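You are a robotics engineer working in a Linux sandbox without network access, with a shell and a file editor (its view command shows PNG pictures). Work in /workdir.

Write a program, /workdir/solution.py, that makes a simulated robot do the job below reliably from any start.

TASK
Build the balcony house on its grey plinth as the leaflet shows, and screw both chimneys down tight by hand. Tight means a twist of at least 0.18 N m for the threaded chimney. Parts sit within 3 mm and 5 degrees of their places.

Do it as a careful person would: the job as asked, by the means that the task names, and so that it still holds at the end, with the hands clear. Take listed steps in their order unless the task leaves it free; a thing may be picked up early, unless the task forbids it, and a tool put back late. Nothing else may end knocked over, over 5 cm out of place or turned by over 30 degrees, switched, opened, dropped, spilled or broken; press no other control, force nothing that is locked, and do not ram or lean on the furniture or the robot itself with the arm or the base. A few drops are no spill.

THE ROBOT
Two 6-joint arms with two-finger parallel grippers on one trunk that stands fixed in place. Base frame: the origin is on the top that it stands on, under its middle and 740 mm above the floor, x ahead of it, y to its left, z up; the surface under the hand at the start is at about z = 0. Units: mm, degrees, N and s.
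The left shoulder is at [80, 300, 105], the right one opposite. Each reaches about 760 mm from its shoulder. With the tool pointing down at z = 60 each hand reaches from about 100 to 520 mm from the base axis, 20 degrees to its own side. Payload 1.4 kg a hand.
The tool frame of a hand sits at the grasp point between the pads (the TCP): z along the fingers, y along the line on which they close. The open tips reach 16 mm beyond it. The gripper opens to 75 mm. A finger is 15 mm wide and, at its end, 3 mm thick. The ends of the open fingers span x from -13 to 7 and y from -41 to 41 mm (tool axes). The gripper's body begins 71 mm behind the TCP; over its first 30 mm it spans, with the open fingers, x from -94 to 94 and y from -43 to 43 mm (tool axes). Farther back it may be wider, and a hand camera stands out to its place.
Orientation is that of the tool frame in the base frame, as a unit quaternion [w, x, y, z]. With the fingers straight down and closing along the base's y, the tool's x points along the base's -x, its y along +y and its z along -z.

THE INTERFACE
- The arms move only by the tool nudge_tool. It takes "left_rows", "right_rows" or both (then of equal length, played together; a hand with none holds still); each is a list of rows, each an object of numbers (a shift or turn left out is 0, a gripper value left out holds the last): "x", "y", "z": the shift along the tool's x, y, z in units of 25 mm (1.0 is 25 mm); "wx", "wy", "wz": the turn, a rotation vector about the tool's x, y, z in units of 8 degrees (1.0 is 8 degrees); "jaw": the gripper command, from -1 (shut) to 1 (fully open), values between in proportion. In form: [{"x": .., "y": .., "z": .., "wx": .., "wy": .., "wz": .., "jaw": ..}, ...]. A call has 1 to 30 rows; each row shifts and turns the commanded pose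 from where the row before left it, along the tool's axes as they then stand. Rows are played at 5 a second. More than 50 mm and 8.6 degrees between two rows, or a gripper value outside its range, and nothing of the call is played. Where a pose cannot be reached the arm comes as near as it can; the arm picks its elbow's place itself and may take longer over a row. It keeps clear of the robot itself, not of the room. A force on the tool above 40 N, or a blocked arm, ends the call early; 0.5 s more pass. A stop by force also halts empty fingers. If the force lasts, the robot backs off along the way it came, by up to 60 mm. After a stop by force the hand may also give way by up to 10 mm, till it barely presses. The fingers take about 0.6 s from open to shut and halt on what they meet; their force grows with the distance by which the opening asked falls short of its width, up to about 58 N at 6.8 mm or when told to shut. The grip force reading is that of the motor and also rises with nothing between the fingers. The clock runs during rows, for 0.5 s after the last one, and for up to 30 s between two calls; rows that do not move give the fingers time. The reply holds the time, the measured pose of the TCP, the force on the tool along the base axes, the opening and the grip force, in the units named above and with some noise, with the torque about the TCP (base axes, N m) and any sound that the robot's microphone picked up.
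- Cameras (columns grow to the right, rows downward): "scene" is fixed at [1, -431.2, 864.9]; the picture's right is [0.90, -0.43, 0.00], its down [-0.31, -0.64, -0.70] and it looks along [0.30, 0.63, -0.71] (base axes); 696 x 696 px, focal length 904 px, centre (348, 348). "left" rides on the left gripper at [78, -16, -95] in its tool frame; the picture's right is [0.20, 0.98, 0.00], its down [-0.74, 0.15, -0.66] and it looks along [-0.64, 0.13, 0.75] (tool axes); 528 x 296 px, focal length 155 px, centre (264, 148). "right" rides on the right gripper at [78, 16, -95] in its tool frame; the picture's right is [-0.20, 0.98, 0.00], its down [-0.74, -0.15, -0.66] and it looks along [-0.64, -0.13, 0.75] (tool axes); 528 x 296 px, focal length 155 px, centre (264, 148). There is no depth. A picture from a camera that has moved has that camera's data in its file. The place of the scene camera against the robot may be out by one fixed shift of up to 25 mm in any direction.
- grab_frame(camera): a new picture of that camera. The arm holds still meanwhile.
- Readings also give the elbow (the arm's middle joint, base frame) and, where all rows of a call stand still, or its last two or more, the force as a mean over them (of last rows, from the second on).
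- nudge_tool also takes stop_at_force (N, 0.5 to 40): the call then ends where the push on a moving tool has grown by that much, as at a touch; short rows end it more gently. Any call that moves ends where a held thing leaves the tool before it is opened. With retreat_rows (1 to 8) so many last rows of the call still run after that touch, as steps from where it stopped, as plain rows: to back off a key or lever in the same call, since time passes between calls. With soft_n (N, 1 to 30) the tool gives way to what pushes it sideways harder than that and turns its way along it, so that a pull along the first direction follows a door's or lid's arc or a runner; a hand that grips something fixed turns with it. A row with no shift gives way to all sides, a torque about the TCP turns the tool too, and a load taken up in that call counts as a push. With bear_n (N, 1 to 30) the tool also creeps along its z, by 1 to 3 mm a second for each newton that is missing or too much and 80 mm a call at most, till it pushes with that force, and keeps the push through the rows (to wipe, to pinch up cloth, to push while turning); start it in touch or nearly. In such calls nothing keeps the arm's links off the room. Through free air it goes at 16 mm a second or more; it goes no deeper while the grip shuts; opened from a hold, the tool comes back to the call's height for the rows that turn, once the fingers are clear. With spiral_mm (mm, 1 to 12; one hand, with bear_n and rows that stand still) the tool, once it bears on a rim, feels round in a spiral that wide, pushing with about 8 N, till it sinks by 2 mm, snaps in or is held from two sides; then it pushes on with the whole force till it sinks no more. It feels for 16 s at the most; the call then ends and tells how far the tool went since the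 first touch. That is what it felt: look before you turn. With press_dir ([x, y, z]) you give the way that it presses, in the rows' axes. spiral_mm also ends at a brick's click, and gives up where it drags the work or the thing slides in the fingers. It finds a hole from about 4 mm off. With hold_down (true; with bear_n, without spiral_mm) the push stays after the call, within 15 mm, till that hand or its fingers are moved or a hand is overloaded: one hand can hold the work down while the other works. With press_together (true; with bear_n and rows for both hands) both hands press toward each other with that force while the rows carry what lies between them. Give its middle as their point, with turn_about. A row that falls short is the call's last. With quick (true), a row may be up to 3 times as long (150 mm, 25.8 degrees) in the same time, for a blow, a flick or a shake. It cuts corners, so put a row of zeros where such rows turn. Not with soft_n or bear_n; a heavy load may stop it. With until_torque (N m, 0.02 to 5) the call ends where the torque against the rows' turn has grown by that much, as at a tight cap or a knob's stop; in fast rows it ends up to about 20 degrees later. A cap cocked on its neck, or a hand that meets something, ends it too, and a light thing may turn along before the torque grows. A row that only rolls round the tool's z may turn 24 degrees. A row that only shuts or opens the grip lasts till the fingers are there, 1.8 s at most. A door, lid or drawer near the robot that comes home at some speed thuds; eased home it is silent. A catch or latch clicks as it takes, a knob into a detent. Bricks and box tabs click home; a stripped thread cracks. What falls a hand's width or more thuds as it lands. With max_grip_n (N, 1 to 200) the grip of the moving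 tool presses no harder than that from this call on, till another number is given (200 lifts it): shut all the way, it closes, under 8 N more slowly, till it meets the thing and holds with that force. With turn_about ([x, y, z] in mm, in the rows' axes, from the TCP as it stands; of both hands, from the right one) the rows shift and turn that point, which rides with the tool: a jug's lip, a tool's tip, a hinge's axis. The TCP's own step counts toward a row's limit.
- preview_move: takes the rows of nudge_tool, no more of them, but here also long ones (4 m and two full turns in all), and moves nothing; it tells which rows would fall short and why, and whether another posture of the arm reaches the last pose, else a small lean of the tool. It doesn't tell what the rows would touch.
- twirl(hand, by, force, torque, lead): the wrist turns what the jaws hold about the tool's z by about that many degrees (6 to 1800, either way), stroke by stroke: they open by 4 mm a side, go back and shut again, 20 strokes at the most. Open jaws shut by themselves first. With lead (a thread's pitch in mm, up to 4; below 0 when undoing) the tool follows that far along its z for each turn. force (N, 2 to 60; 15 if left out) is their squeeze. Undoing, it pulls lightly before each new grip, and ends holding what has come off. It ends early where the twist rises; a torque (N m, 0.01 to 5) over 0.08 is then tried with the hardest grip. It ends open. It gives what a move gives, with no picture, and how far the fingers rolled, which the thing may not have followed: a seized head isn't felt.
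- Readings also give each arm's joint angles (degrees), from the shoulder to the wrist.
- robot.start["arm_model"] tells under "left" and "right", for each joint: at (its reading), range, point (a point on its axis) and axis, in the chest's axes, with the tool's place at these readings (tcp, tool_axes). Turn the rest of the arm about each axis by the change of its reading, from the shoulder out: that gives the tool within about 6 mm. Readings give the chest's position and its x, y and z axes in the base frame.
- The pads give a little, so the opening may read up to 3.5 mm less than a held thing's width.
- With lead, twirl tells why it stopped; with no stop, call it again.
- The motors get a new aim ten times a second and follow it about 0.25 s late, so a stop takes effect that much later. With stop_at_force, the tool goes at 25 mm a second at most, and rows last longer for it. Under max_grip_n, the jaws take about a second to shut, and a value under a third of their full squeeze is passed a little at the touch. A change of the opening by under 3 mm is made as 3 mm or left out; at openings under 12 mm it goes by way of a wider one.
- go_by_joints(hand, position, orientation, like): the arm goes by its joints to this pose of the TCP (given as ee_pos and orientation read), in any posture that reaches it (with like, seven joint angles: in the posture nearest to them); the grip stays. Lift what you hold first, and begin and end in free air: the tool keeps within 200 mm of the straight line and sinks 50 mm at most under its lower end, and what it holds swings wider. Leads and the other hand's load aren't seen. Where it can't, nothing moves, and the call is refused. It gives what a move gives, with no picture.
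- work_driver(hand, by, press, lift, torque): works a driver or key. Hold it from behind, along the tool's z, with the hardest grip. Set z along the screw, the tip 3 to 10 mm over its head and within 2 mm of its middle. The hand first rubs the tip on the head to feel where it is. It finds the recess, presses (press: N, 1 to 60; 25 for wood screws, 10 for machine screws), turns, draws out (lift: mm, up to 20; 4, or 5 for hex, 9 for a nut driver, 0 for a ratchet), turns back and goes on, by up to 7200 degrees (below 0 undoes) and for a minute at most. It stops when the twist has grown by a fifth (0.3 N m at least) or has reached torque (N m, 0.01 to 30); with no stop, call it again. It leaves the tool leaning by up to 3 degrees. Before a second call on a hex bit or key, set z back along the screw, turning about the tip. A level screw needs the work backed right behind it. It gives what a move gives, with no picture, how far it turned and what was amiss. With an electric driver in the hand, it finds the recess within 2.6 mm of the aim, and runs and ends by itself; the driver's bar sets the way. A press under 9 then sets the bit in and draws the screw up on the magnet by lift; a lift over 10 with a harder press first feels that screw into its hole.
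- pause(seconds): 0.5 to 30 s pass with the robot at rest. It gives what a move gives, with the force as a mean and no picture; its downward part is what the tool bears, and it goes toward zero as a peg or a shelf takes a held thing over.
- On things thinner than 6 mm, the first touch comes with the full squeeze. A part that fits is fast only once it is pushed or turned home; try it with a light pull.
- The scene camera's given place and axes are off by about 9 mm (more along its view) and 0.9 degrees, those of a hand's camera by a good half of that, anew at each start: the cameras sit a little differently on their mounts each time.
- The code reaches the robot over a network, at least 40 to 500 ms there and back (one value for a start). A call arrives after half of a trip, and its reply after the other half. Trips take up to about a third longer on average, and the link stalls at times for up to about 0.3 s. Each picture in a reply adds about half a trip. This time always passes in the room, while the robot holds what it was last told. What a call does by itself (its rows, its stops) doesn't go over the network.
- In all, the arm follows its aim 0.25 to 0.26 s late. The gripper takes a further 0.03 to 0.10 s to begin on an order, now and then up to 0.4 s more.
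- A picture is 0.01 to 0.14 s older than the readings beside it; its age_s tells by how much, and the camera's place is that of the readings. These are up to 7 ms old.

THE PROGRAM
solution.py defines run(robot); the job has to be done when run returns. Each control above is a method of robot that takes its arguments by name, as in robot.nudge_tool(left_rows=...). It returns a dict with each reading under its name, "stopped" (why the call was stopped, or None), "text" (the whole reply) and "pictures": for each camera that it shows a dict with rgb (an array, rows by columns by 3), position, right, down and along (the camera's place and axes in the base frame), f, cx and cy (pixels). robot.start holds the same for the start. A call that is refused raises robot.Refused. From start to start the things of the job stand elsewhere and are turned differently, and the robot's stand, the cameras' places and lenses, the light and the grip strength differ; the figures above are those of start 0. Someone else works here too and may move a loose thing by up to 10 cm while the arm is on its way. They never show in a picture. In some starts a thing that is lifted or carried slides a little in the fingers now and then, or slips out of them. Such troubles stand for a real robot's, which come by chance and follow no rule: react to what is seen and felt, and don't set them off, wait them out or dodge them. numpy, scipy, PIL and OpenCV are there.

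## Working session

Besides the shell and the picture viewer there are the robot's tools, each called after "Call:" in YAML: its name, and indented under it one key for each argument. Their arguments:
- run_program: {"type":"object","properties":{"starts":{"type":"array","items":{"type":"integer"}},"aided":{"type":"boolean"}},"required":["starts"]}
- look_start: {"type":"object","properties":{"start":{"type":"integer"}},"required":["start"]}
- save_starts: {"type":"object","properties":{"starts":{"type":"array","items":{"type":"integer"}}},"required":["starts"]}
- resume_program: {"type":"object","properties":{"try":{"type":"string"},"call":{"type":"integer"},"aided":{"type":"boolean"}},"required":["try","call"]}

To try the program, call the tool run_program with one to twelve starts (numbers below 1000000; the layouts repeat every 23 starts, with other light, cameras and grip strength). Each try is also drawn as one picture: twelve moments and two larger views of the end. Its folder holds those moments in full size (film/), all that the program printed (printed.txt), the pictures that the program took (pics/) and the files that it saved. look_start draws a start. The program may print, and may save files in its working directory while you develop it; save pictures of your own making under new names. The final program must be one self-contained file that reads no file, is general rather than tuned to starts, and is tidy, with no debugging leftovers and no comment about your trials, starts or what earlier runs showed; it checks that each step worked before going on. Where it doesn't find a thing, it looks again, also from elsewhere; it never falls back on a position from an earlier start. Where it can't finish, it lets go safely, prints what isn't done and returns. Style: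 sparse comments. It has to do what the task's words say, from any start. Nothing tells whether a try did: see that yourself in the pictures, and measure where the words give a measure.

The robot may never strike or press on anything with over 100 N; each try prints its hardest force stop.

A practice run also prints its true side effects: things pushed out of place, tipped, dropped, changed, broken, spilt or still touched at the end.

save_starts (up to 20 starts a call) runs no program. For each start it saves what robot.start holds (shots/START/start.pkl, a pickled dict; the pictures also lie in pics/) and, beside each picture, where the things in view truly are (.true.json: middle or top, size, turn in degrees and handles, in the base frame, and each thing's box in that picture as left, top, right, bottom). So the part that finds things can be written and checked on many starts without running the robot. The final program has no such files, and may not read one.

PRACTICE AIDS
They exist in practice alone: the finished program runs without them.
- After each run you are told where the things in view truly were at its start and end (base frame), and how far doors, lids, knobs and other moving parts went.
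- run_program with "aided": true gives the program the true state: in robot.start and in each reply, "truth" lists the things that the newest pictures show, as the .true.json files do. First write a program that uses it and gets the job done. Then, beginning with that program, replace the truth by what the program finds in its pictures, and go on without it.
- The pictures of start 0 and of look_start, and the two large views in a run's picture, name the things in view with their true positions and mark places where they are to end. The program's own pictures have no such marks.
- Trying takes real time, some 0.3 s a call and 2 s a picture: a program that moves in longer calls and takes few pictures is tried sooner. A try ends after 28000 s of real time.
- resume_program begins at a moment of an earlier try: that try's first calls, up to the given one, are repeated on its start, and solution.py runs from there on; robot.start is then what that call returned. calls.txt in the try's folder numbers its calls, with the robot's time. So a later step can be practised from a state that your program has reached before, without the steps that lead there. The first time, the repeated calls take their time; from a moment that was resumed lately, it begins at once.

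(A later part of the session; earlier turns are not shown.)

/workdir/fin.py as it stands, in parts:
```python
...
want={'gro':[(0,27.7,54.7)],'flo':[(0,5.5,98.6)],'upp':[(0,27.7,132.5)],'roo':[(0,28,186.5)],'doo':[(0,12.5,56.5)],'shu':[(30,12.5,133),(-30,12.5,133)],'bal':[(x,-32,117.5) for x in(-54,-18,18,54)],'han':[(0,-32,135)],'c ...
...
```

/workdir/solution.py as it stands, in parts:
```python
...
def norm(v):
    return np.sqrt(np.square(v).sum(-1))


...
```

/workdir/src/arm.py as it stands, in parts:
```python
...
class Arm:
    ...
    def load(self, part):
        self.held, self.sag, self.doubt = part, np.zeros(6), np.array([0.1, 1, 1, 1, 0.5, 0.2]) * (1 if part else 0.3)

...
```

Call:
run_program:
  starts: [60,61,62,63,64,65,66,67,68,69,70,71]

```text
start 60: the program ran to its end; ended at 1151 s after 783 calls; force stops 0; side effects: none; picture: runs/022_start60/film.png
truly, at the start (base frame, mm): house plinth middle [368.0, 197.0, 106.0], turned -93.0 degrees; ground storey middle [201.0, 561.0, 35.0], turned 173.0 degrees; balcony floor middle [274.0, 391.0, 9.0], turned 135.0 degrees; upper storey middle [461.0, 388.0, 36.0], turned -82.0 degrees; tiled roof middle [410.0, 606.0, 18.0], turned 98.0 degrees; house door middle [430.0, -5.0, 38.0], turned -90.0 degrees; balcony shutter middle [430.0, 53.0, 38.0], turned -90.0 degrees; balcony shutter middle [430.0, -63.0, 38.0], turned -90.0 degrees; baluster middle [351.0, -123.0, 20.0], turned 25.0 degrees; baluster middle [228.0, 17.0, 20.0], turned -69.0 degrees; baluster middle [234.0, 91.0, 20.0], turned -5.0 degrees; baluster middle [482.0, 195.0, 20.0], turned 133.0 degrees; handrail middle [395.0, 400.0, 6.0], turned -91.0 degrees; threaded chimney middle [186.0,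 160.0, 15.0], turned -41.0 degrees; threaded chimney middle [253.0, 129.0, 15.0], turned 164.0 degrees; bus bumper middle [407.0, -286.0, 7.0], turned -90.0 degrees
truly, at the end (base frame, mm): house plinth middle [388.0, 197.0, 106.0], turned -58.0 degrees; ground storey middle [411.0, 212.0, 55.0], turned -58.0 degrees; balcony floor middle [392.0, 200.0, 99.0], turned -58.0 degrees; upper storey middle [411.0, 212.0, 133.0], turned -58.0 degrees; tiled roof middle [413.0, 212.0, 187.0], turned -58.0 degrees; house door middle [399.0, 203.0, 57.0], turned -58.0 degrees; balcony shutter middle [382.0, 229.0, 133.0], turned -58.0 degrees; balcony shutter middle [414.0, 178.0, 133.0], turned -58.0 degrees; baluster middle [390.0, 135.0, 118.0], turned 42.0 degrees; baluster middle [371.0, 164.0, 118.0], turned 89.0 degrees; baluster middle [351.0, 195.0, 118.0], turned 59.0 degrees; baluster middle [332.0, 225.0, 118.0], turned -85.0 degrees; handrail middle [361.0, 180.0, 135.0], turned -57.0 degrees; threaded chimney middle [436.0, 174.0, 220.0], turned 28.0 degrees; threaded chimney middle [388.0, 250.0, 220.0], turned 121.0 degrees
The house is built and both chimneys are tight.

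start 61: the program ran to its end; ended at 1117 s after 807 calls; force stops 0; side effects: none; picture: runs/022_start61/film.png
truly, at the start (base frame, mm): house plinth middle [338.0, -190.0, 106.0], turned -94.0 degrees; ground storey middle [114.0, -45.0, 35.0], turned 85.0 degrees; balcony floor middle [312.0, 5.0, 9.0], turned -90.0 degrees; upper storey middle [470.0, 8.0, 36.0], turned -99.0 degrees; tiled roof middle [401.0, 199.0, 18.0], turned -128.0 degrees; house door middle [430.0, -405.0, 38.0], turned -90.0 degrees; balcony shutter middle [430.0, -347.0, 38.0], turned -90.0 degrees; balcony shutter middle [430.0, -463.0, 38.0], turned -90.0 degrees; baluster middle [167.0, -341.0, 20.0], turned -171.0 degrees; baluster middle [488.0, -267.0, 20.0], turned -130.0 degrees; baluster middle [235.0, -200.0, 20.0], turned 101.0 degrees; baluster middle [490.0, -235.0, 20.0], turned -168.0 degrees; handrail middle [398.0, 12.0, 6.0], turned -85.0 degrees; threaded chimney middle [180.0, -161.0, 15.0], turned -97.0 degrees; threaded chimney middle [188.0, -258.0, 15.0], turned 87.0 degrees; lacquer tin middle [490.0, 345.0, 31.0], turned -90.0 degrees
truly, at the end (base frame, mm): house plinth middle [399.0, -183.0, 106.0], turned -127.0 degrees; ground storey middle [421.0, -199.0, 55.0], turned -127.0 degrees; balcony floor middle [404.0, -187.0, 99.0], turned -127.0 degrees; upper storey middle [421.0, -199.0, 133.0], turned -127.0 degrees; tiled roof middle [421.0, -200.0, 187.0], turned -127.0 degrees; house door middle [409.0, -190.0, 57.0], turned -127.0 degrees; balcony shutter middle [427.0, -165.0, 133.0], turned -127.0 degrees; balcony shutter middle [391.0, -213.0, 133.0], turned -127.0 degrees; baluster middle [341.0, -207.0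, 118.0], turned 52.0 degrees; baluster middle [386.0, -150.0, 118.0], turned 105.0 degrees; baluster middle [363.0, -179.0, 118.0], turned 156.0 degrees; baluster middle [407.0, -122.0, 118.0], turned 69.0 degrees; handrail middle [374.0, -164.0, 135.0], turned -128.0 degrees; threaded chimney middle [449.0, -164.0, 220.0], turned -125.0 degrees; threaded chimney middle [394.0, -236.0, 220.0], turned 139.0 degrees; bus bonnet middle [222.0, -605.0, 14.0], turned -90.0 degrees
Setback: the upper storey is not where it was
Setback: the right arm was held up
The house is built and both chimneys are tight.

start 62: the program ran to its end; ended at 1463 s after 1091 calls; force stops 0; side effects: none; picture: runs/022_start62/film.png
truly, at the start (base frame, mm): house plinth middle [423.0, -189.0, 106.0], turned 11.0 degrees; ground storey middle [250.0, 163.0, 35.0], turned 5.0 degrees; balcony floor middle [195.0, 9.0, 9.0], turned -62.0 degrees; upper storey middle [581.0, 168.0, 36.0], turned -96.0 degrees; tiled roof middle [256.0, 286.0, 18.0], turned 6.0 degrees; house door middle [430.0, -405.0, 38.0], turned -90.0 degrees; balcony shutter middle [430.0, -347.0, 38.0], turned -90.0 degrees; balcony shutter middle [430.0, -463.0, 38.0], turned -90.0 degrees; baluster middle [504.0, -323.0, 20.0], turned 152.0 degrees; baluster middle [310.0, -303.0, 20.0], turned 42.0 degrees; baluster middle [278.0, -139.0, 20.0], turned 172.0 degrees; baluster middle [496.0, -470.0, 20.0], turned 22.0 degrees; handrail middle [233.0, -208.0, 6.0], turned 171.0 degrees; threaded chimney middle [206.0, -141.0, 15.0], turned -26.0 degrees; threaded chimney middle [163.0, -286.0, 15.0], turned 88.0 degrees; lacquer tin middle [490.0, 345.0, 31.0], turned -90.0 degrees
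truly, at the end (base frame, mm): house plinth middle [420.0, -186.0, 106.0], turned -18.0 degrees; ground storey middle [429.0, -160.0, 55.0], turned -18.0 degrees; balcony floor middle [422.0, -180.0, 99.0], turned -19.0 degrees; upper storey middle [428.0, -159.0, 133.0], turned -18.0 degrees; tiled roof middle [428.0, -160.0, 187.0], turned 162.0 degrees; baluster middle [359.0, -199.0, 118.0], turned 53.0 degrees; handrail middle [411.0, -216.0, 135.0], turned 162.0 degrees; threaded chimney middle [386.0, -145.0, 220.0], turned -21.0 degrees; threaded chimney middle [472.0, -174.0, 220.0], turned 17.0 degrees; bus bonnet middle [222.0, -605.0, 14.0], turned -90.0 degrees; wheel set middle [225.0, -688.0, 20.0], turned -90.0 degrees; wheel set middle [317.0, -688.0, 20.0], turned -90.0 degrees; bus roof middle [380.0, -605.0, 13.0], turned 0.0 degrees; bus bumper middle [407.0, -686.0, 7.0], turned -90.0 degrees; bus chassis middle [215.0, -880.0, 19.0], turned -90.0 degrees
Setback: the upper storey is not where it was
Setback: the chimney would not go in
The house is built and both chimneys are tight.

start 63: the program ran to its end; ended at 1381 s after 950 calls; force stops 0; side effects: none; picture: runs/022_start63/film.png
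truly, at the start (base frame, mm): house plinth middle [385.0, 102.0, 106.0], turned -92.0 degrees; ground storey middle [271.0, 468.0, 35.0], turned 158.0 degrees; balcony floor middle [307.0, 310.0, 9.0], turned -93.0 degrees; upper storey middle [471.0, 292.0, 36.0], turned -90.0 degrees; tiled roof middle [593.0, 463.0, 18.0], turned 164.0 degrees; house door middle [430.0, -105.0, 38.0], turned -90.0 degrees; balcony shutter middle [430.0, -47.0, 38.0], turned -90.0 degrees; balcony shutter middle [430.0, -163.0, 38.0], turned -90.0 degrees; baluster middle [498.0, -207.0, 20.0], turned -130.0 degrees; baluster middle [278.0, 138.0, 20.0], turned 19.0 degrees; baluster middle [491.0, 112.0, 20.0], turned 45.0 degrees; baluster middle [473.0, -4.0, 20.0], turned 87.0 degrees; handrail middle [396.0, 290.0, 6.0], turned 84.0 degrees; threaded chimney middle [160.0, 89.0, 15.0], turned 148.0 degrees; threaded chimney middle [191.0, 25.0, 15.0], turned 91.0 degrees; bus roof middle [380.0, -305.0, 13.0], turned 0.0 degrees
truly, at the end (base frame, mm): house plinth middle [375.0, 110.0, 106.0], turned -79.0 degrees; balcony floor middle [381.0, 112.0, 99.0], turned -79.0 degrees; upper storey middle [403.0, 115.0, 133.0], turned -78.0 degrees; tiled roof middle [403.0, 116.0, 187.0], turned 101.0 degrees; baluster middle [354.0, 51.0, 118.0], turned -109.0 degrees; baluster middle [333.0, 157.0, 118.0], turned 8.0 degrees; baluster middle [340.0, 122.0, 118.0], turned 47.0 degrees; baluster middle [348.0, 87.0, 118.0], turned 4.0 degrees; handrail middle [344.0, 104.0, 135.0], turned 102.0 degrees; threaded chimney middle [412.0, 72.0, 220.0], turned -174.0 degrees; threaded chimney middle [394.0, 160.0, 220.0], turned 139.0 degrees; bus chassis middle [215.0,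 -580.0, 19.0], turned -90.0 degrees; wheel set middle [225.0, -388.0, 20.0], turned -90.0 degrees; wheel set middle [317.0, -388.0, 20.0], turned -90.0 degrees; bus bonnet middle [222.0, -305.0, 14.0], turned -90.0 degrees; bus bumper middle [407.0, -386.0, 7.0], turned -90.0 degrees
The house is built and both chimneys are tight.

start 64: the program ran to its end; ended at 1119 s after 880 calls; force stops 0; side effects: none; picture: runs/022_start64/film.png
truly, at the start (base frame, mm): house plinth middle [353.0, 82.0, 106.0], turned -71.0 degrees; ground storey middle [180.0, 473.0, 35.0], turned 131.0 degrees; balcony floor middle [313.0, 306.0, 9.0], turned 18.0 degrees; upper storey middle [513.0, 414.0, 36.0], turned 27.0 degrees; tiled roof middle [359.0, 522.0, 18.0], turned 77.0 degrees; house door middle [430.0, -105.0, 38.0], turned -90.0 degrees; balcony shutter middle [430.0, -47.0, 38.0], turned -90.0 degrees; balcony shutter middle [430.0, -163.0, 38.0], turned -90.0 degrees; baluster middle [341.0, 212.0, 20.0], turned -137.0 degrees; baluster middle [205.0, 167.0, 20.0], turned -24.0 degrees; baluster middle [243.0, 47.0, 20.0], turned 88.0 degrees; baluster middle [253.0, -158.0, 20.0], turned -77.0 degrees; handrail middle [486.0, 241.0, 6.0], turned -90.0 degrees; threaded chimney middle [198.0, 96.0, 15.0], turned 52.0 degrees; threaded chimney middle [148.0, 85.0, 15.0], turned 82.0 degrees; bus roof middle [380.0, -305.0, 13.0], turned 0.0 degrees
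truly, at the end (base frame, mm): house plinth middle [355.0, 83.0, 106.0], turned -72.0 degrees; ground storey middle [380.0, 92.0, 55.0], turned -72.0 degrees; balcony floor middle [360.0, 84.0, 99.0], turned -73.0 degrees; upper storey middle [381.0, 92.0, 133.0], turned -73.0 degrees; tiled roof middle [381.0, 92.0, 187.0], turned -73.0 degrees; house door middle [366.0, 88.0, 57.0], turned -73.0 degrees; balcony shutter middle [359.0, 116.0, 133.0], turned -73.0 degrees; balcony shutter middle [376.0, 59.0, 133.0], turned -73.0 degrees; baluster middle [308.0, 125.0, 118.0], turned -134.0 degrees; baluster middle [329.0, 56.0, 118.0], turned -79.0 degrees; baluster middle [318.0, 90.0, 118.0], turned 78.0 degrees; baluster middle [340.0, 22.0, 118.0], turned -68.0 degrees; handrail middle [324.0, 73.0, 135.0], turned -73.0 degrees; threaded chimney middle [368.0, 135.0, 220.0], turned 25.0 degrees; threaded chimney middle [395.0, 49.0, 220.0], turned 152.0 degrees; bus chassis middle [215.0, -580.0, 19.0], turned -90.0 degrees
Setback: the ground storey slipped out of the fingers
The house is built and both chimneys are tight.

start 65: the program ran to its end; ended at 1150 s after 984 calls; force stops 0; side effects: none; picture: runs/022_start65/film.png
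truly, at the start (base frame, mm): house plinth middle [445.0, -217.0, 106.0], turned -108.0 degrees; ground storey middle [273.0, 269.0, 35.0], turned 137.0 degrees; balcony floor middle [266.0, -21.0, 9.0], turned -97.0 degrees; upper storey middle [479.0, -11.0, 36.0], turned 70.0 degrees; tiled roof middle [525.0, 189.0, 18.0], turned 152.0 degrees; house door middle [430.0, -405.0, 38.0], turned -90.0 degrees; balcony shutter middle [430.0, -347.0, 38.0], turned -90.0 degrees; balcony shutter middle [430.0, -463.0, 38.0], turned -90.0 degrees; baluster middle [224.0, -509.0, 20.0], turned -92.0 degrees; baluster middle [308.0, -326.0, 20.0], turned 136.0 degrees; baluster middle [394.0, -520.0, 20.0], turned 128.0 degrees; baluster middle [512.0, -397.0, 20.0], turned 162.0 degrees; handrail middle [374.0, 3.0, 6.0], turned -84.0 degrees; threaded chimney middle [276.0, -185.0, 15.0], turned 98.0 degrees; threaded chimney middle [242.0, -371.0, 15.0], turned -32.0 degrees; bus bonnet middle [222.0, -605.0, 14.0], turned -90.0 degrees
truly, at the end (base frame, mm): house plinth middle [415.0, -195.0, 106.0], turned -126.0 degrees; ground storey middle [437.0, -212.0, 55.0], turned -125.0 degrees; balcony floor middle [419.0, -198.0, 99.0], turned -126.0 degrees; upper storey middle [437.0, -211.0, 133.0], turned -126.0 degrees; tiled roof middle [436.0, -212.0, 187.0], turned -126.0 degrees; house door middle [425.0, -203.0, 57.0], turned -125.0 degrees; balcony shutter middle [441.0, -178.0, 133.0], turned -126.0 degrees; balcony shutter middle [407.0, -226.0, 133.0], turned -126.0 degrees; baluster middle [357.0, -220.0, 118.0], turned -157.0 degrees; baluster middle [419.0, -132.0, 118.0], turned -150.0 degrees; baluster middle [377.0, -191.0, 118.0], turned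 -166.0 degrees; baluster middle [398.0, -162.0, 118.0], turned -149.0 degrees; handrail middle [387.0, -176.0, 135.0], turned -126.0 degrees; threaded chimney middle [464.0, -175.0, 220.0], turned 99.0 degrees; threaded chimney middle [411.0, -248.0, 220.0], turned -84.0 degrees; bus bonnet middle [222.0, -605.0, 14.0], turned -90.0 degrees
The house is built and both chimneys are tight.

start 66: the program ran to its end; ended at 1118 s after 737 calls; force stops 0; side effects: none; picture: runs/022_start66/film.png
truly, at the start (base frame, mm): house plinth middle [402.0, 219.0, 106.0], turned -93.0 degrees; ground storey middle [279.0, 659.0, 35.0], turned -66.0 degrees; balcony floor middle [216.0, 393.0, 9.0], turned 98.0 degrees; upper storey middle [418.0, 444.0, 36.0], turned 27.0 degrees; tiled roof middle [531.0, 576.0, 18.0], turned 3.0 degrees; house door middle [430.0, -5.0, 38.0], turned -90.0 degrees; balcony shutter middle [430.0, 53.0, 38.0], turned -90.0 degrees; balcony shutter middle [430.0, -63.0, 38.0], turned -90.0 degrees; baluster middle [273.0, 182.0, 20.0], turned -117.0 degrees; baluster middle [235.0, 161.0, 20.0], turned -60.0 degrees; baluster middle [272.0, 75.0, 20.0], turned 136.0 degrees; baluster middle [502.0, -38.0, 20.0], turned 71.0 degrees; handrail middle [500.0, 222.0, 6.0], turned 82.0 degrees; threaded chimney middle [297.0, 266.0, 15.0], turned -108.0 degrees; threaded chimney middle [248.0, 20.0, 15.0], turned 105.0 degrees; bus bumper middle [407.0, -286.0, 7.0], turned -90.0 degrees
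truly, at the end (base frame, mm): house plinth middle [422.0, 310.0, 106.0], turned -139.0 degrees; ground storey middle [440.0, 289.0, 55.0], turned -138.0 degrees; balcony floor middle [426.0, 305.0, 99.0], turned -139.0 degrees; upper storey middle [440.0, 289.0, 133.0], turned -139.0 degrees; tiled roof middle [440.0, 289.0, 187.0], turned 41.0 degrees; balcony shutter middle [454.0, 320.0, 133.0], turned -139.0 degrees; baluster middle [361.0, 299.0, 118.0], turned 151.0 degrees; handrail middle [401.0, 334.0, 135.0], turned 41.0 degrees; threaded chimney middle [475.0, 318.0, 220.0], turned -93.0 degrees; threaded chimney middle [406.0, 259.0, 220.0], turned 169.0 degrees
Setback: the handrail is not where it was
The house is built and both chimneys are tight.

start 67: the program ran to its end; ended at 1027 s after 756 calls; force stops 0; side effects: none; picture: runs/022_start67/film.png
truly, at the start (base frame, mm): house plinth middle [413.0, 201.0, 106.0], turned -176.0 degrees; ground storey middle [199.0, 516.0, 35.0], turned 80.0 degrees; balcony floor middle [376.0, 398.0, 9.0], turned -87.0 degrees; upper storey middle [547.0, 550.0, 36.0], turned 112.0 degrees; tiled roof middle [391.0, 596.0, 18.0], turned 111.0 degrees; house door middle [430.0, -5.0, 38.0], turned -90.0 degrees; balcony shutter middle [430.0, 53.0, 38.0], turned -90.0 degrees; balcony shutter middle [430.0, -63.0, 38.0], turned -90.0 degrees; baluster middle [293.0, 12.0, 20.0], turned -14.0 degrees; baluster middle [482.0, 82.0, 20.0], turned 43.0 degrees; baluster middle [349.0, -130.0, 20.0], turned -22.0 degrees; baluster middle [455.0, -109.0, 20.0], turned -92.0 degrees; handrail middle [169.0, 228.0, 6.0], turned 86.0 degrees; threaded chimney middle [289.0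, 289.0, 15.0], turned -142.0 degrees; threaded chimney middle [245.0, 195.0, 15.0], turned -22.0 degrees; bus bumper middle [407.0, -286.0, 7.0], turned -90.0 degrees
truly, at the end (base frame, mm): house plinth middle [396.0, 197.0, 106.0], turned -164.0 degrees; ground storey middle [404.0, 171.0, 55.0], turned -165.0 degrees; balcony floor middle [397.0, 191.0, 99.0], turned -164.0 degrees; upper storey middle [405.0, 171.0, 133.0], turned -164.0 degrees; tiled roof middle [403.0, 171.0, 187.0], turned 16.0 degrees; baluster middle [336.0, 212.0, 118.0], turned 37.0 degrees; handrail middle [387.0, 227.0, 135.0], turned -165.0 degrees; threaded chimney middle [447.0, 183.0, 220.0], turned -114.0 degrees; threaded chimney middle [361.0, 158.0, 220.0], turned 15.0 degrees
The house is built and both chimneys are tight.

start 68: the program ran to its end; ended at 1281 s after 876 calls; force stops 0; side effects: none; picture: runs/022_start68/film.png
truly, at the start (base frame, mm): house plinth middle [425.0, 123.0, 106.0], turned 16.0 degrees; ground storey middle [89.0, 445.0, 35.0], turned 130.0 degrees; balcony floor middle [314.0, 325.0, 9.0], turned -86.0 degrees; upper storey middle [426.0, 319.0, 36.0], turned -107.0 degrees; tiled roof middle [368.0, 531.0, 18.0], turned -90.0 degrees; house door middle [430.0, -105.0, 38.0], turned -90.0 degrees; balcony shutter middle [430.0, -47.0, 38.0], turned -90.0 degrees; balcony shutter middle [430.0, -163.0, 38.0], turned -90.0 degrees; baluster middle [309.0, -164.0, 20.0], turned 96.0 degrees; baluster middle [275.0, 69.0, 20.0], turned -6.0 degrees; baluster middle [492.0, -78.0, 20.0], turned -165.0 degrees; baluster middle [513.0, -145.0, 20.0], turned -69.0 degrees; handrail middle [453.0, -2.0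, 6.0], turned -7.0 degrees; threaded chimney middle [216.0, 144.0, 15.0], turned 125.0 degrees; threaded chimney middle [285.0, 206.0, 15.0], turned 13.0 degrees; bus roof middle [380.0, -305.0, 13.0], turned 0.0 degrees
truly, at the end (base frame, mm): house plinth middle [427.0, 139.0, 106.0], turned -59.0 degrees; balcony floor middle [431.0, 143.0, 99.0], turned -60.0 degrees; upper storey middle [450.0, 154.0, 133.0], turned -59.0 degrees; tiled roof middle [451.0, 154.0, 187.0], turned 121.0 degrees; baluster middle [425.0, 77.0, 118.0], turned 115.0 degrees; baluster middle [372.0, 171.0, 118.0], turned 5.0 degrees; baluster middle [390.0, 140.0, 118.0], turned -170.0 degrees; baluster middle [408.0, 109.0, 118.0], turned -43.0 degrees; handrail middle [399.0, 124.0, 135.0], turned -60.0 degrees; threaded chimney middle [474.0, 115.0, 220.0], turned 67.0 degrees; threaded chimney middle [428.0, 192.0, 220.0], turned -57.0 degrees; bus chassis middle [215.0, -580.0, 19.0], turned -90.0 degrees; wheel set middle [225.0, -388.0, 20.0], turned -90.0 degrees; wheel set middle [317.0, -388.0, 20.0], turned -90.0 degrees; bus bonnet middle [222.0, -305.0, 14.0], turned -90.0 degrees; bus bumper middle [407.0, -386.0, 7.0], turned -90.0 degrees
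The house is built and both chimneys are tight.

start 69: the program ran to its end; ended at 1296 s after 812 calls; force stops 0; side effects: none; picture: runs/022_start69/film.png
truly, at the start (base frame, mm): house plinth middle [428.0, 203.0, 106.0], turned 176.0 degrees; ground storey middle [123.0, 483.0, 35.0], turned 105.0 degrees; balcony floor middle [238.0, 409.0, 9.0], turned -92.0 degrees; upper storey middle [452.0, 362.0, 36.0], turned -54.0 degrees; tiled roof middle [484.0, 558.0, 18.0], turned -113.0 degrees; house door middle [430.0, -5.0, 38.0], turned -90.0 degrees; balcony shutter middle [430.0, 53.0, 38.0], turned -90.0 degrees; balcony shutter middle [430.0, -63.0, 38.0], turned -90.0 degrees; baluster middle [303.0, 235.0, 20.0], turned -113.0 degrees; baluster middle [239.0, 127.0, 20.0], turned -104.0 degrees; baluster middle [501.0, 4.0, 20.0], turned 94.0 degrees; baluster middle [465.0, 81.0, 20.0], turned -96.0 degrees; handrail middle [160.0, 680.0, 6.0], turned -125.0 degrees; threaded chimney middle [216.0, 249.0, 15.0], turned 14.0 degrees; threaded chimney middle [298.0, 35.0, 15.0], turned -2.0 degrees; bus bumper middle [407.0, -286.0, 7.0], turned -90.0 degrees
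truly, at the end (base frame, mm): house plinth middle [419.0, 176.0, 106.0], turned -167.0 degrees; ground storey middle [426.0, 149.0, 55.0], turned -167.0 degrees; balcony floor middle [420.0, 170.0, 99.0], turned -167.0 degrees; upper storey middle [426.0, 148.0, 133.0], turned -167.0 degrees; tiled roof middle [426.0, 148.0, 187.0], turned -167.0 degrees; baluster middle [359.0, 194.0, 118.0], turned 143.0 degrees; handrail middle [412.0, 207.0, 135.0], turned -167.0 degrees; threaded chimney middle [382.0, 138.0, 220.0], turned -78.0 degrees; threaded chimney middle [469.0, 159.0, 220.0], turned -33.0 degrees; lacquer tin middle [490.0, 745.0, 31.0], turned -90.0 degrees
The house is built and both chimneys are tight.

start 70: the program ran to its end; ended at 1225 s after 902 calls; force stops 0; side effects: none; picture: runs/022_start70/film.png
truly, at the start (base frame, mm): house plinth middle [384.0, -216.0, 106.0], turned -91.0 degrees; ground storey middle [114.0, -7.0, 35.0], turned 96.0 degrees; balcony floor middle [348.0, 7.0, 9.0], turned -92.0 degrees; upper storey middle [498.0, -169.0, 36.0], turned -94.0 degrees; tiled roof middle [513.0, 127.0, 18.0], turned 30.0 degrees; house door middle [430.0, -405.0, 38.0], turned -90.0 degrees; balcony shutter middle [430.0, -347.0, 38.0], turned -90.0 degrees; balcony shutter middle [430.0, -463.0, 38.0], turned -90.0 degrees; baluster middle [557.0, -494.0, 20.0], turned 163.0 degrees; baluster middle [497.0, -320.0, 20.0], turned -62.0 degrees; baluster middle [271.0, -176.0, 20.0], turned -49.0 degrees; baluster middle [605.0, -444.0, 20.0], turned 168.0 degrees; handrail middle [338.0, 185.0, 6.0], turned 119.0 degrees; threaded chimney middle [244.0, -223.0, 15.0], turned 150.0 degrees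; threaded chimney middle [285.0, -363.0, 15.0], turned 92.0 degrees; lacquer tin middle [490.0, 345.0, 31.0], turned -90.0 degrees
truly, at the end (base frame, mm): house plinth middle [387.0, -191.0, 106.0], turned -128.0 degrees; ground storey middle [408.0, -209.0, 55.0], turned -128.0 degrees; balcony floor middle [391.0, -195.0, 99.0], turned -128.0 degrees; upper storey middle [409.0, -208.0, 133.0], turned -127.0 degrees; tiled roof middle [409.0, -208.0, 187.0], turned 52.0 degrees; balcony shutter middle [415.0, -174.0, 133.0], turned -127.0 degrees; balcony shutter middle [378.0, -223.0, 133.0], turned -127.0 degrees; baluster middle [328.0, -215.0, 118.0], turned -144.0 degrees; baluster middle [372.0, -158.0, 118.0], turned -43.0 degrees; baluster middle [394.0, -130.0, 118.0], turned -51.0 degrees; baluster middle [350.0, -186.0, 118.0], turned -145.0 degrees; handrail middle [360.0, -172.0, 135.0], turned 52.0 degrees; threaded chimney middle [437.0, -173.0, 220.0], turned 48.0 degrees; threaded chimney middle [382.0, -244.0, 220.0], turned 47.0 degrees; bus bonnet middle [222.0, -605.0, 14.0], turned -90.0 degrees; wheel set middle [225.0, -688.0, 20.0], turned -90.0 degrees
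The house is built and both chimneys are tight.

start 71: the program ran to its end; ended at 1277 s after 976 calls; force stops 0; side effects: none; picture: runs/022_start71/film.png
truly, at the start (base frame, mm): house plinth middle [363.0, 122.0, 106.0], turned -91.0 degrees; ground storey middle [254.0, 496.0, 35.0], turned -111.0 degrees; balcony floor middle [210.0, 302.0, 9.0], turned 161.0 degrees; upper storey middle [617.0, 406.0, 36.0], turned -43.0 degrees; tiled roof middle [409.0, 497.0, 18.0], turned -71.0 degrees; house door middle [430.0, -105.0, 38.0], turned -90.0 degrees; balcony shutter middle [430.0, -47.0, 38.0], turned -90.0 degrees; balcony shutter middle [430.0, -163.0, 38.0], turned -90.0 degrees; baluster middle [510.0, 141.0, 20.0], turned 120.0 degrees; baluster middle [378.0, 294.0, 20.0], turned 1.0 degrees; baluster middle [379.0, 11.0, 20.0], turned 159.0 degrees; baluster middle [318.0, 11.0, 20.0], turned -10.0 degrees; handrail middle [467.0, 245.0, 6.0], turned -98.0 degrees; threaded chimney middle [225.0, 13.0, 15.0], turned 13.0 degrees; threaded chimney middle [216.0, 85.0, 15.0], turned -97.0 degrees; bus roof middle [380.0, -305.0, 13.0], turned 0.0 degrees
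truly, at the end (base frame, mm): house plinth middle [363.0, 124.0, 106.0], turned -70.0 degrees; ground storey middle [389.0, 133.0, 55.0], turned -70.0 degrees; balcony floor middle [368.0, 126.0, 99.0], turned -70.0 degrees; upper storey middle [389.0, 134.0, 133.0], turned -70.0 degrees; tiled roof middle [390.0, 135.0, 187.0], turned 110.0 degrees; balcony shutter middle [365.0, 158.0, 133.0], turned -71.0 degrees; balcony shutter middle [386.0, 102.0, 133.0], turned -70.0 degrees; baluster middle [353.0, 63.0, 118.0], turned 126.0 degrees; baluster middle [314.0, 164.0, 118.0], turned -110.0 degrees; baluster middle [339.0, 97.0, 118.0], turned 157.0 degrees; baluster middle [327.0, 131.0, 118.0], turned -3.0 degrees; handrail middle [333.0, 113.0, 135.0], turned 111.0 degrees; threaded chimney middle [405.0, 91.0, 220.0], turned 61.0 degrees; threaded chimney middle [374.0, 176.0, 220.0], turned -110.0 degrees; bus chassis middle [215.0, -580.0, 19.0], turned -90.0 degrees; lacquer tin middle [490.0, 645.0, 31.0], turned -90.0 degrees
The house is built and both chimneys are tight.
```

```bash
cd /workdir && cp solution.py old/solution_022.py && cp -r src old/src_022 && cat > ends.py <<'EOF'
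import sys,numpy as np
exec(open('fin.py').read().splitlines()[1])
K={'g':'gro','f':'flo','u':'upp','r':'roo','d':'doo','s':'shu','b':'bal','h':'han','c':'chi'}
for line in open(sys.argv[1]):
    name,*items=[x.strip() for x in line.split(';')]
    x,y,a=map(float,items[0].split()); out=[]
    best=None
    for da in (0,):
        t=np.radians(a+da); R=np.array([[np.cos(t),np.sin(t),0],[-np.sin(t),np.cos(t),0],[0,0,1]]); out=[]
        for it in items[1:]:
            k,*v=it.split(); v=np.array(v,float); e=np.linalg.norm(R@(v[:3]-(x,y,0))-want[K[k]],axis=1)
            ang=0 if len(v)<4 else abs((v[3]-a+90)%180-90) if k in 'rhds' else abs((v[3]-a+180)%360-180)
            out.append((round(e.min(),1),K[k],ang,e.argmin()))
    print(name,len({(o[1],o[3]) for o in out}),'of 14 in view; worst %.1f mm (%s); worst turn %.0f'%(max(out)[0],max(out)[1],max(o[2] for o in out)))
EOF
cat > e022.txt <<'EOF'
60;388 197 -58;g 411 212 55 -58;f 392 200 99 -58;u 411 212 133 -58;r 413 212 187 -58;d 399 203 57 -58;s 382 229 133 -58;s 414 178 133 -58;b 390 135 118;b 371 164 118;b 351 195 118;b 332 225 118;h 361 180 135 -57;c 436 174 220;c 388 250 220
61;399 -183 -127;g 421 -199 55 -127;f 404 -187 99 -127;u 421 -199 133 -127;r 421 -200 187 -127;d 409 -190 57 -127;s 427 -165 133 -127;s 391 -213 133 -127;b 341 -207 118;b 386 -150 118;b 363 -179 118;b 407 -122 118;h 374 -164 135 -128;c 449 -164 220;c 394 -236 220
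62;420 -186 -18;g 429 -160 55 -18;f 422 -180 99 -19;u 428 -159 133 -18;r 428 -160 187 162;b 359 -199 118;h 411 -216 135 162;c 386 -145 220;c 472 -174 220
63;375 110 -79;f 381 112 99 -79;u 403 115 133 -78;r 403 116 187 101;b 354 51 118;b 333 157 118;b 340 122 118;b 348 87 118;h 344 104 135 102;c 412 72 220;c 394 160 220
64;355 83 -72;g 380 92 55 -72;f 360 84 99 -73;u 381 92 133 -73;r 381 92 187 -73;d 366 88 57 -73;s 359 116 133 -73;s 376 59 133 -73;b 308 125 118;b 329 56 118;b 318 90 118;b 340 22 118;h 324 73 135 -73;c 368 135 220;c 395 49 220
65;415 -195 -126;g 437 -212 55 -125;f 419 -198 99 -126;u 437 -211 133 -126;r 436 -212 187 -126;d 425 -203 57 -125;s 441 -178 133 -126;s 407 -226 133 -126;b 357 -220 118;b 419 -132 118;b 377 -191 118;b 398 -162 118;h 387 -176 135 -126;c 464 -175 220;c 411 -248 220
66;422 310 -139;g 440 289 55 -138;f 426 305 99 -139;u 440 289 133 -139;r 440 289 187 41;s 454 320 133 -139;b 361 299 118;h 401 334 135 41;c 475 318 220;c 406 259 220
67;396 197 -164;g 404 171 55 -165;f 397 191 99 -164;u 405 171 133 -164;r 403 171 187 16;b 336 212 118;h 387 227 135 -165;c 447 183 220;c 361 158 220
68;427 139 -59;f 431 143 99 -60;u 450 154 133 -59;r 451 154 187 121;b 425 77 118;b 372 171 118;b 390 140 118;b 408 109 118;h 399 124 135 -60;c 474 115 220;c 428 192 220
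69;419 176 -167;g 426 149 55 -167;f 420 170 99 -167;u 426 148 133 -167;r 426 148 187 -167;b 359 194 118;h 412 207 135 -167;c 382 138 220;c 469 159 220
70;387 -191 -128;g 408 -209 55 -128;f 391 -195 99 -128;u 409 -208 133 -127;r 409 -208 187 52;s 415 -174 133 -127;s 378 -223 133 -127;b 328 -215 118;b 372 -158 118;b 394 -130 118;b 350 -186 118;h 360 -172 135 52;c 437 -173 220;c 382 -244 220
71;363 124 -70;g 389 133 55 -70;f 368 126 99 -70;u 389 134 133 -70;r 390 135 187 110;s 365 158 133 -71;s 386 102 133 -70;b 353 63 118;b 314 164 118;b 339 97 118;b 327 131 118;h 333 113 135 111;c 405 91 220;c 374 176 220
EOF
python ends.py e022.txt
```

```text
60 14 of 14 in view; worst 1.4 mm (roo); worst turn 1
61 14 of 14 in view; worst 1.9 mm (bal); worst turn 1
62 8 of 14 in view; worst 1.0 mm (upp); worst turn 1
63 10 of 14 in view; worst 1.3 mm (bal); worst turn 1
64 14 of 14 in view; worst 1.5 mm (shu); worst turn 1
65 14 of 14 in view; worst 2.1 mm (han); worst turn 1
66 9 of 14 in view; worst 1.2 mm (shu); worst turn 1
67 8 of 14 in view; worst 1.6 mm (upp); worst turn 1
68 10 of 14 in view; worst 2.6 mm (bal); worst turn 1
69 8 of 14 in view; worst 1.4 mm (upp); worst turn 0
70 13 of 14 in view; worst 1.9 mm (han); worst turn 1
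71 13 of 14 in view; worst 2.2 mm (shu); worst turn 1
```

View /workdir/runs/022_start62/film.png

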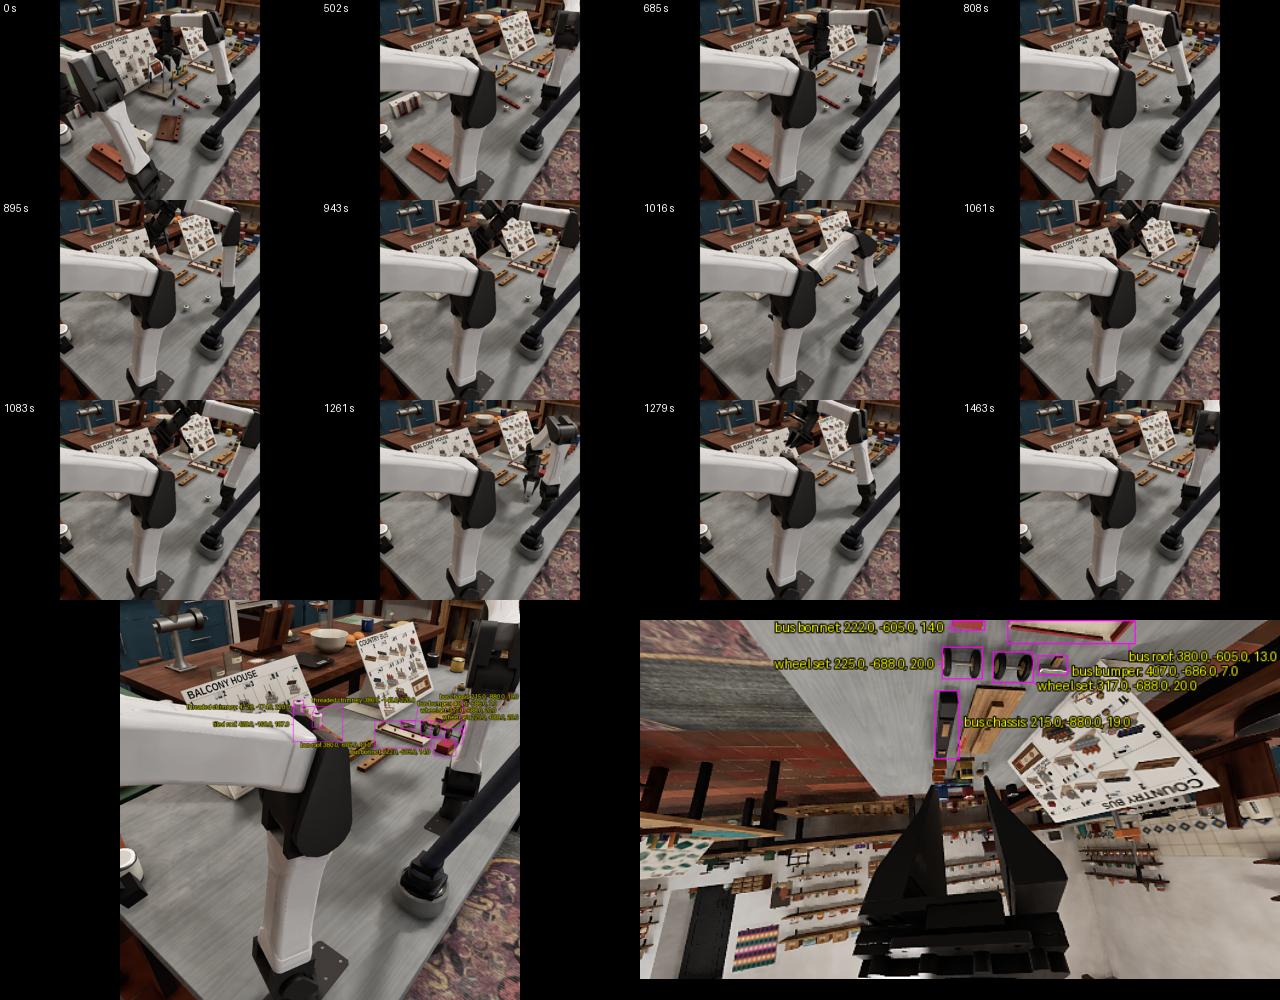

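```bash
cd /workdir && cat > front.py <<'EOF'
import sys,glob,json,cv2,numpy as np
run=sys.argv[1]; tiles=[]
for line in open(f'e{run}.txt'):
    name,pl=line.split(';')[:2]
    if sys.argv[2:] and name not in sys.argv[2:]: continue
    x,y,a=map(float,pl.split()); t=np.radians(a); front=np.array([np.sin(t),-np.cos(t),0]); c=np.array([x,y,115.])+10*front
    fs=sorted(glob.glob(f'runs/{run}_start{name}/pics/*.json'),key=lambda s:int(s.split('/')[-1].split('_')[0])); best=[]
    N=int(fs[-1].split('/')[-1].split('_')[0])
    for f in fs:
        n=int(f.split('/')[-1].split('_')[0])
        if n<N-330: continue
        j=json.load(open(f)); d=c-j['position']; z=d@j['along']
        if z<50: continue
        u,v=j['cx']+j['f']*(d@j['right'])/z,j['cy']+j['f']*(d@j['down'])/z
        if not(20<u<2*j['cx']-20 and 20<v<2*j['cy']-20): continue
        best.append((-(d@front)/np.linalg.norm(d)*(0.2 if 'scene' in f else 1)+n/3000,f,u,v,j['f']/z,n,N))
    _,f,u,v,s,n,N=max(best); im=cv2.imread(f[:-4]+'png'); r=125*s
    M=np.array([[200/r,0,200-200/r*u],[0,200/r,200-200/r*v]]); T=cv2.warpAffine(im,M,(400,400),flags=cv2.INTER_CUBIC)
    cv2.putText(T,f'{name}: {n}/{N}',(5,20),0,0.6,(0,255,0),2); tiles.append(T)
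while len(tiles)%4: tiles.append(0*tiles[0])
cv2.imwrite('v/front.jpg',np.vstack([np.hstack(tiles[k:k+4]) for k in range(0,len(tiles),4)]))
EOF
python front.py 022 62 63 66 67 68 69 70 71
```

```text
(no output)
```

View /workdir/v/front.jpg

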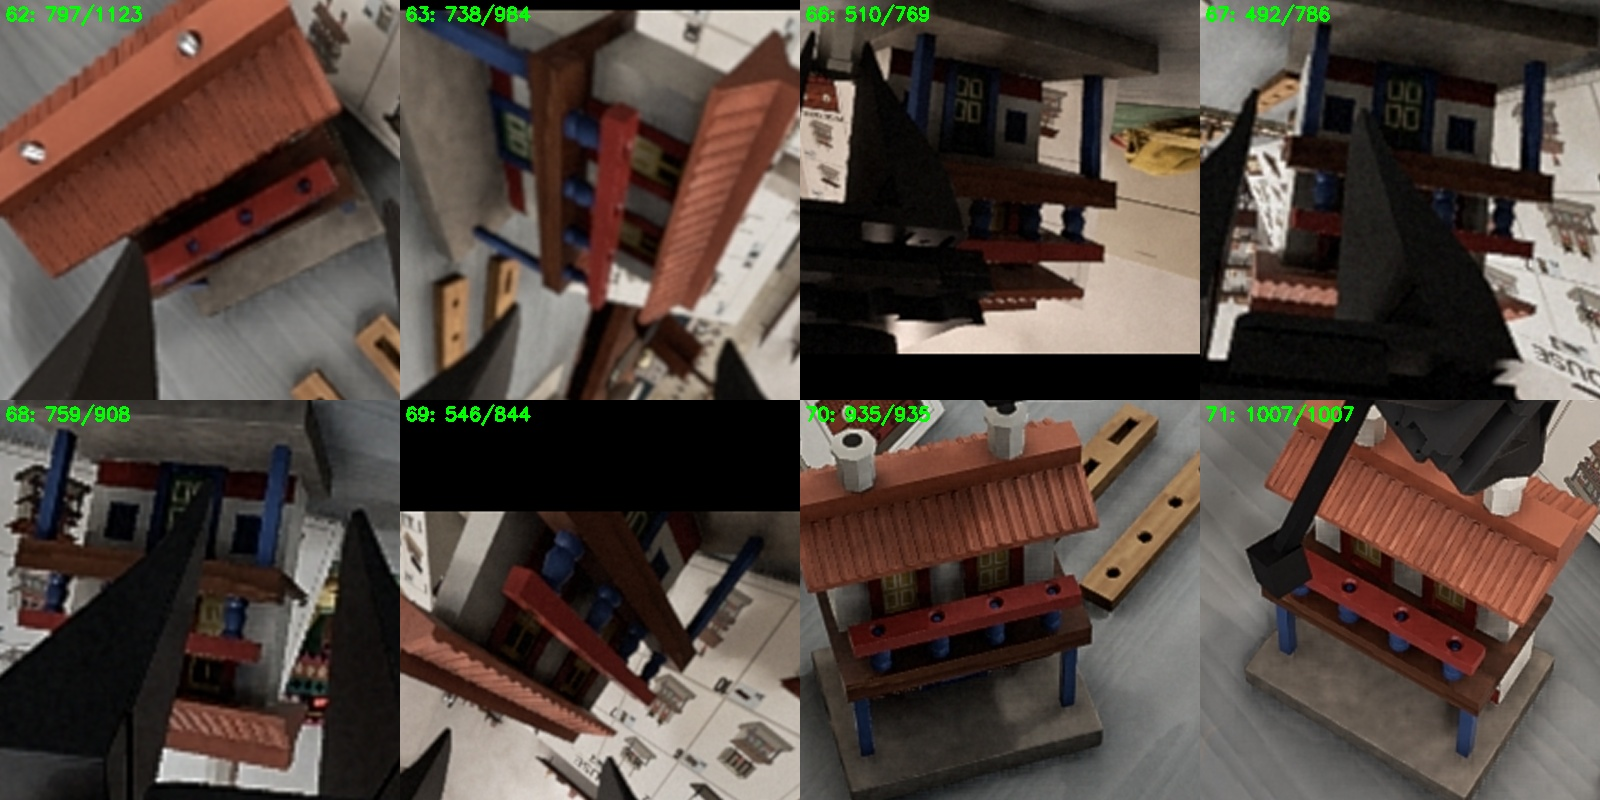

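```bash
cd /workdir && cat off.py | head -30; grep -n "def cast" -A22 src/solid.py; grep -n "rest_joints" src/*.py; grep -n "def rate" -A32 src/find.py
```

```text
"""offline access to saved state: exec the dev build"""
import os,sys; os.environ['OPENBLAS_NUM_THREADS']='1'
import re
_src=''
for _m in 'kin solid parts see find arm plan watch job'.split():
    if os.path.exists(f'/workdir/src/{_m}.py'): exec(compile(re.sub(r'^from \w+ import \*$','',open(f'/workdir/src/{_m}.py').read(),flags=re.M),f'/workdir/src/{_m}.py','exec'))
exec(open('/workdir/dev.py').read())
def log(*a,level=1): print(*a)
def load(f): return Loader(open(f,'rb')).load()
def drawn(v,parts):
    im=v.rgb.copy(); rb=v.robot_bodies
    for b in list(parts)+rb:
        v.robot_bodies=rb if b in parts else []
        for uv in Outline(v,b,parts).pixels()[0].astype(int): im[uv[1],uv[0]]=(0,255,0) if b in parts else (255,0,255)
    v.robot_bodies=rb; return im
74:    def cast(self, origin, rays):
75-        """Every hit, the nearest last: the ray's number, depth, paint and normal."""
76-        step = 1 / np.where(abs(rays) < 1e-9, 1e-9, rays).T[..., None]
77-        t0, t1 = ((corner - origin).T[:, None] * step for corner in (self.low, self.high))
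78-        ray, solid = np.nonzero(np.maximum(t0, t1).min(0) > np.minimum(t0, t1).max(0).clip(0))
79-        planes = self.planes[solid, :, :3]
80-        rate = (planes @ rays[ray, :, None])[..., 0]
81-        rate[abs(rate) < 1e-9] = 1e-9
82-        t = (self.planes[..., 3] - self.planes[..., :3] @ origin)[solid] / rate
83-        enter = np.where(rate < 0, t, -np.inf)
84-        face, depth = enter.argmax(1), enter.max(1)
85-        hit = np.nonzero((depth < np.where(rate > 0, t, np.inf).min(1)) & (depth > 0))[0]
86-        hit = hit[np.argsort(-depth[hit])]
87-        return ray[hit], depth[hit], self.paint[solid[hit]], planes[hit, face[hit]]
88-
89-
90-class Node:
91-    """A pose under a parent, with the spread (mm, degrees) allowed round its prior."""
92-
93-    def __init__(self, T, parent=None, spread=(1,) * 6, shape=None):
94-        self.parent, self.shape = parent, shape
95-        self.put(T, spread)
96-
--
112:def cast(origin, rays, bodies):
113-    depth, paint = np.full(len(rays), 1e5), np.zeros(len(rays), int)
114-    normal, which = np.zeros((len(rays), 3)), np.full(len(rays), -1)
115-    for k, body in enumerate(bodies):
116-        W = body.world
117-        to = apply(W, body.shape.middle) - origin
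118-        clear = to @ to - body.shape.radius ** 2
119-        near = np.nonzero(rays @ to > (math.sqrt(clear) if clear > 0 else -np.inf))[0]
120-        if len(near):
121-            i, d, p, n = body.shape.cast((origin - W[:3, 3]) @ W[:3, :3], rays[near] @ W[:3, :3])
122-            first = d < depth[near[i]]
123-            i = near[i][first]
124-            depth[i], paint[i], normal[i], which[i] = d[first], p[first], n[first] @ W[:3, :3].T, k
125-    return depth, paint, normal, which
src/plan.py:208:def rest_joints(arm, outward=70.0):
src/plan.py:302:        obstacles, bulky = obstacles + arm_hulls(arm.other, rest_joints(arm.other)), centres[:, 2] < -70
src/plan.py:405:        if abs(arm.q - rest_joints(arm)).max() > 5:
src/plan.py:406:            self.travel(arm, rest_joints(arm))
src/watch.py:267:            arm.play(np.linspace(arm.q, rest_joints(arm, outward), 9)[1:])
138:def rate(part, outlines, views, others, benefit=0.15):
139-    """Tells from 0 to 1 how well a part suits the pictures; None if they hardly show it."""
140-    edges, amount = agreement(outlines, part)
141-    if amount < 3 + part.shape.radius / 5:
142-        return None
143-    colour = colour_agreement(views, part, [k for k in others if k is not part])
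144-    part.dbg = edges, colour, amount  # DEV
145-    return edges * min(1.0, benefit + colour)
146-
147-
148-def judge(part, views, known, slack=1.0):
149-    others = [k for k in known if k is not part]
150-    part.loosen(6, 6, *((6, 6) if part.base is None else (0.25 * slack ** 2, 0.15 * slack)))
151-    merit = rate(part, align(views, [part], [part], others), views, others)
152-    return 0.0 if merit is None or any(part.depth_in(k) > 3.5 for k in others) else merit
153-
154-
155-def best_views(views, point, count, rim=3):
156-    views = [v for v in views if v.within(v.project(point), rim)
157-             and cast(v.eye, unit([point - v.eye]), v.robot_bodies)[0][0] > norm(point - v.eye)]
158-    return sorted(views, key=lambda v: norm(point - v.eye) / v.f)[:count]
159-
160-
161-def lacking(name, known):
162-    return STOCK[name] - sum(part.name == name for part in known)
163-
164-
165-def least_merit(name):
166-    return 0.3 if name == "leaflet" else 0.5
167-
168-
169-def best_reading(part, views, others, slack=1.0):
170-    """Tries a part as its lookalike and turned round; gives the merit and the best of them."""
```

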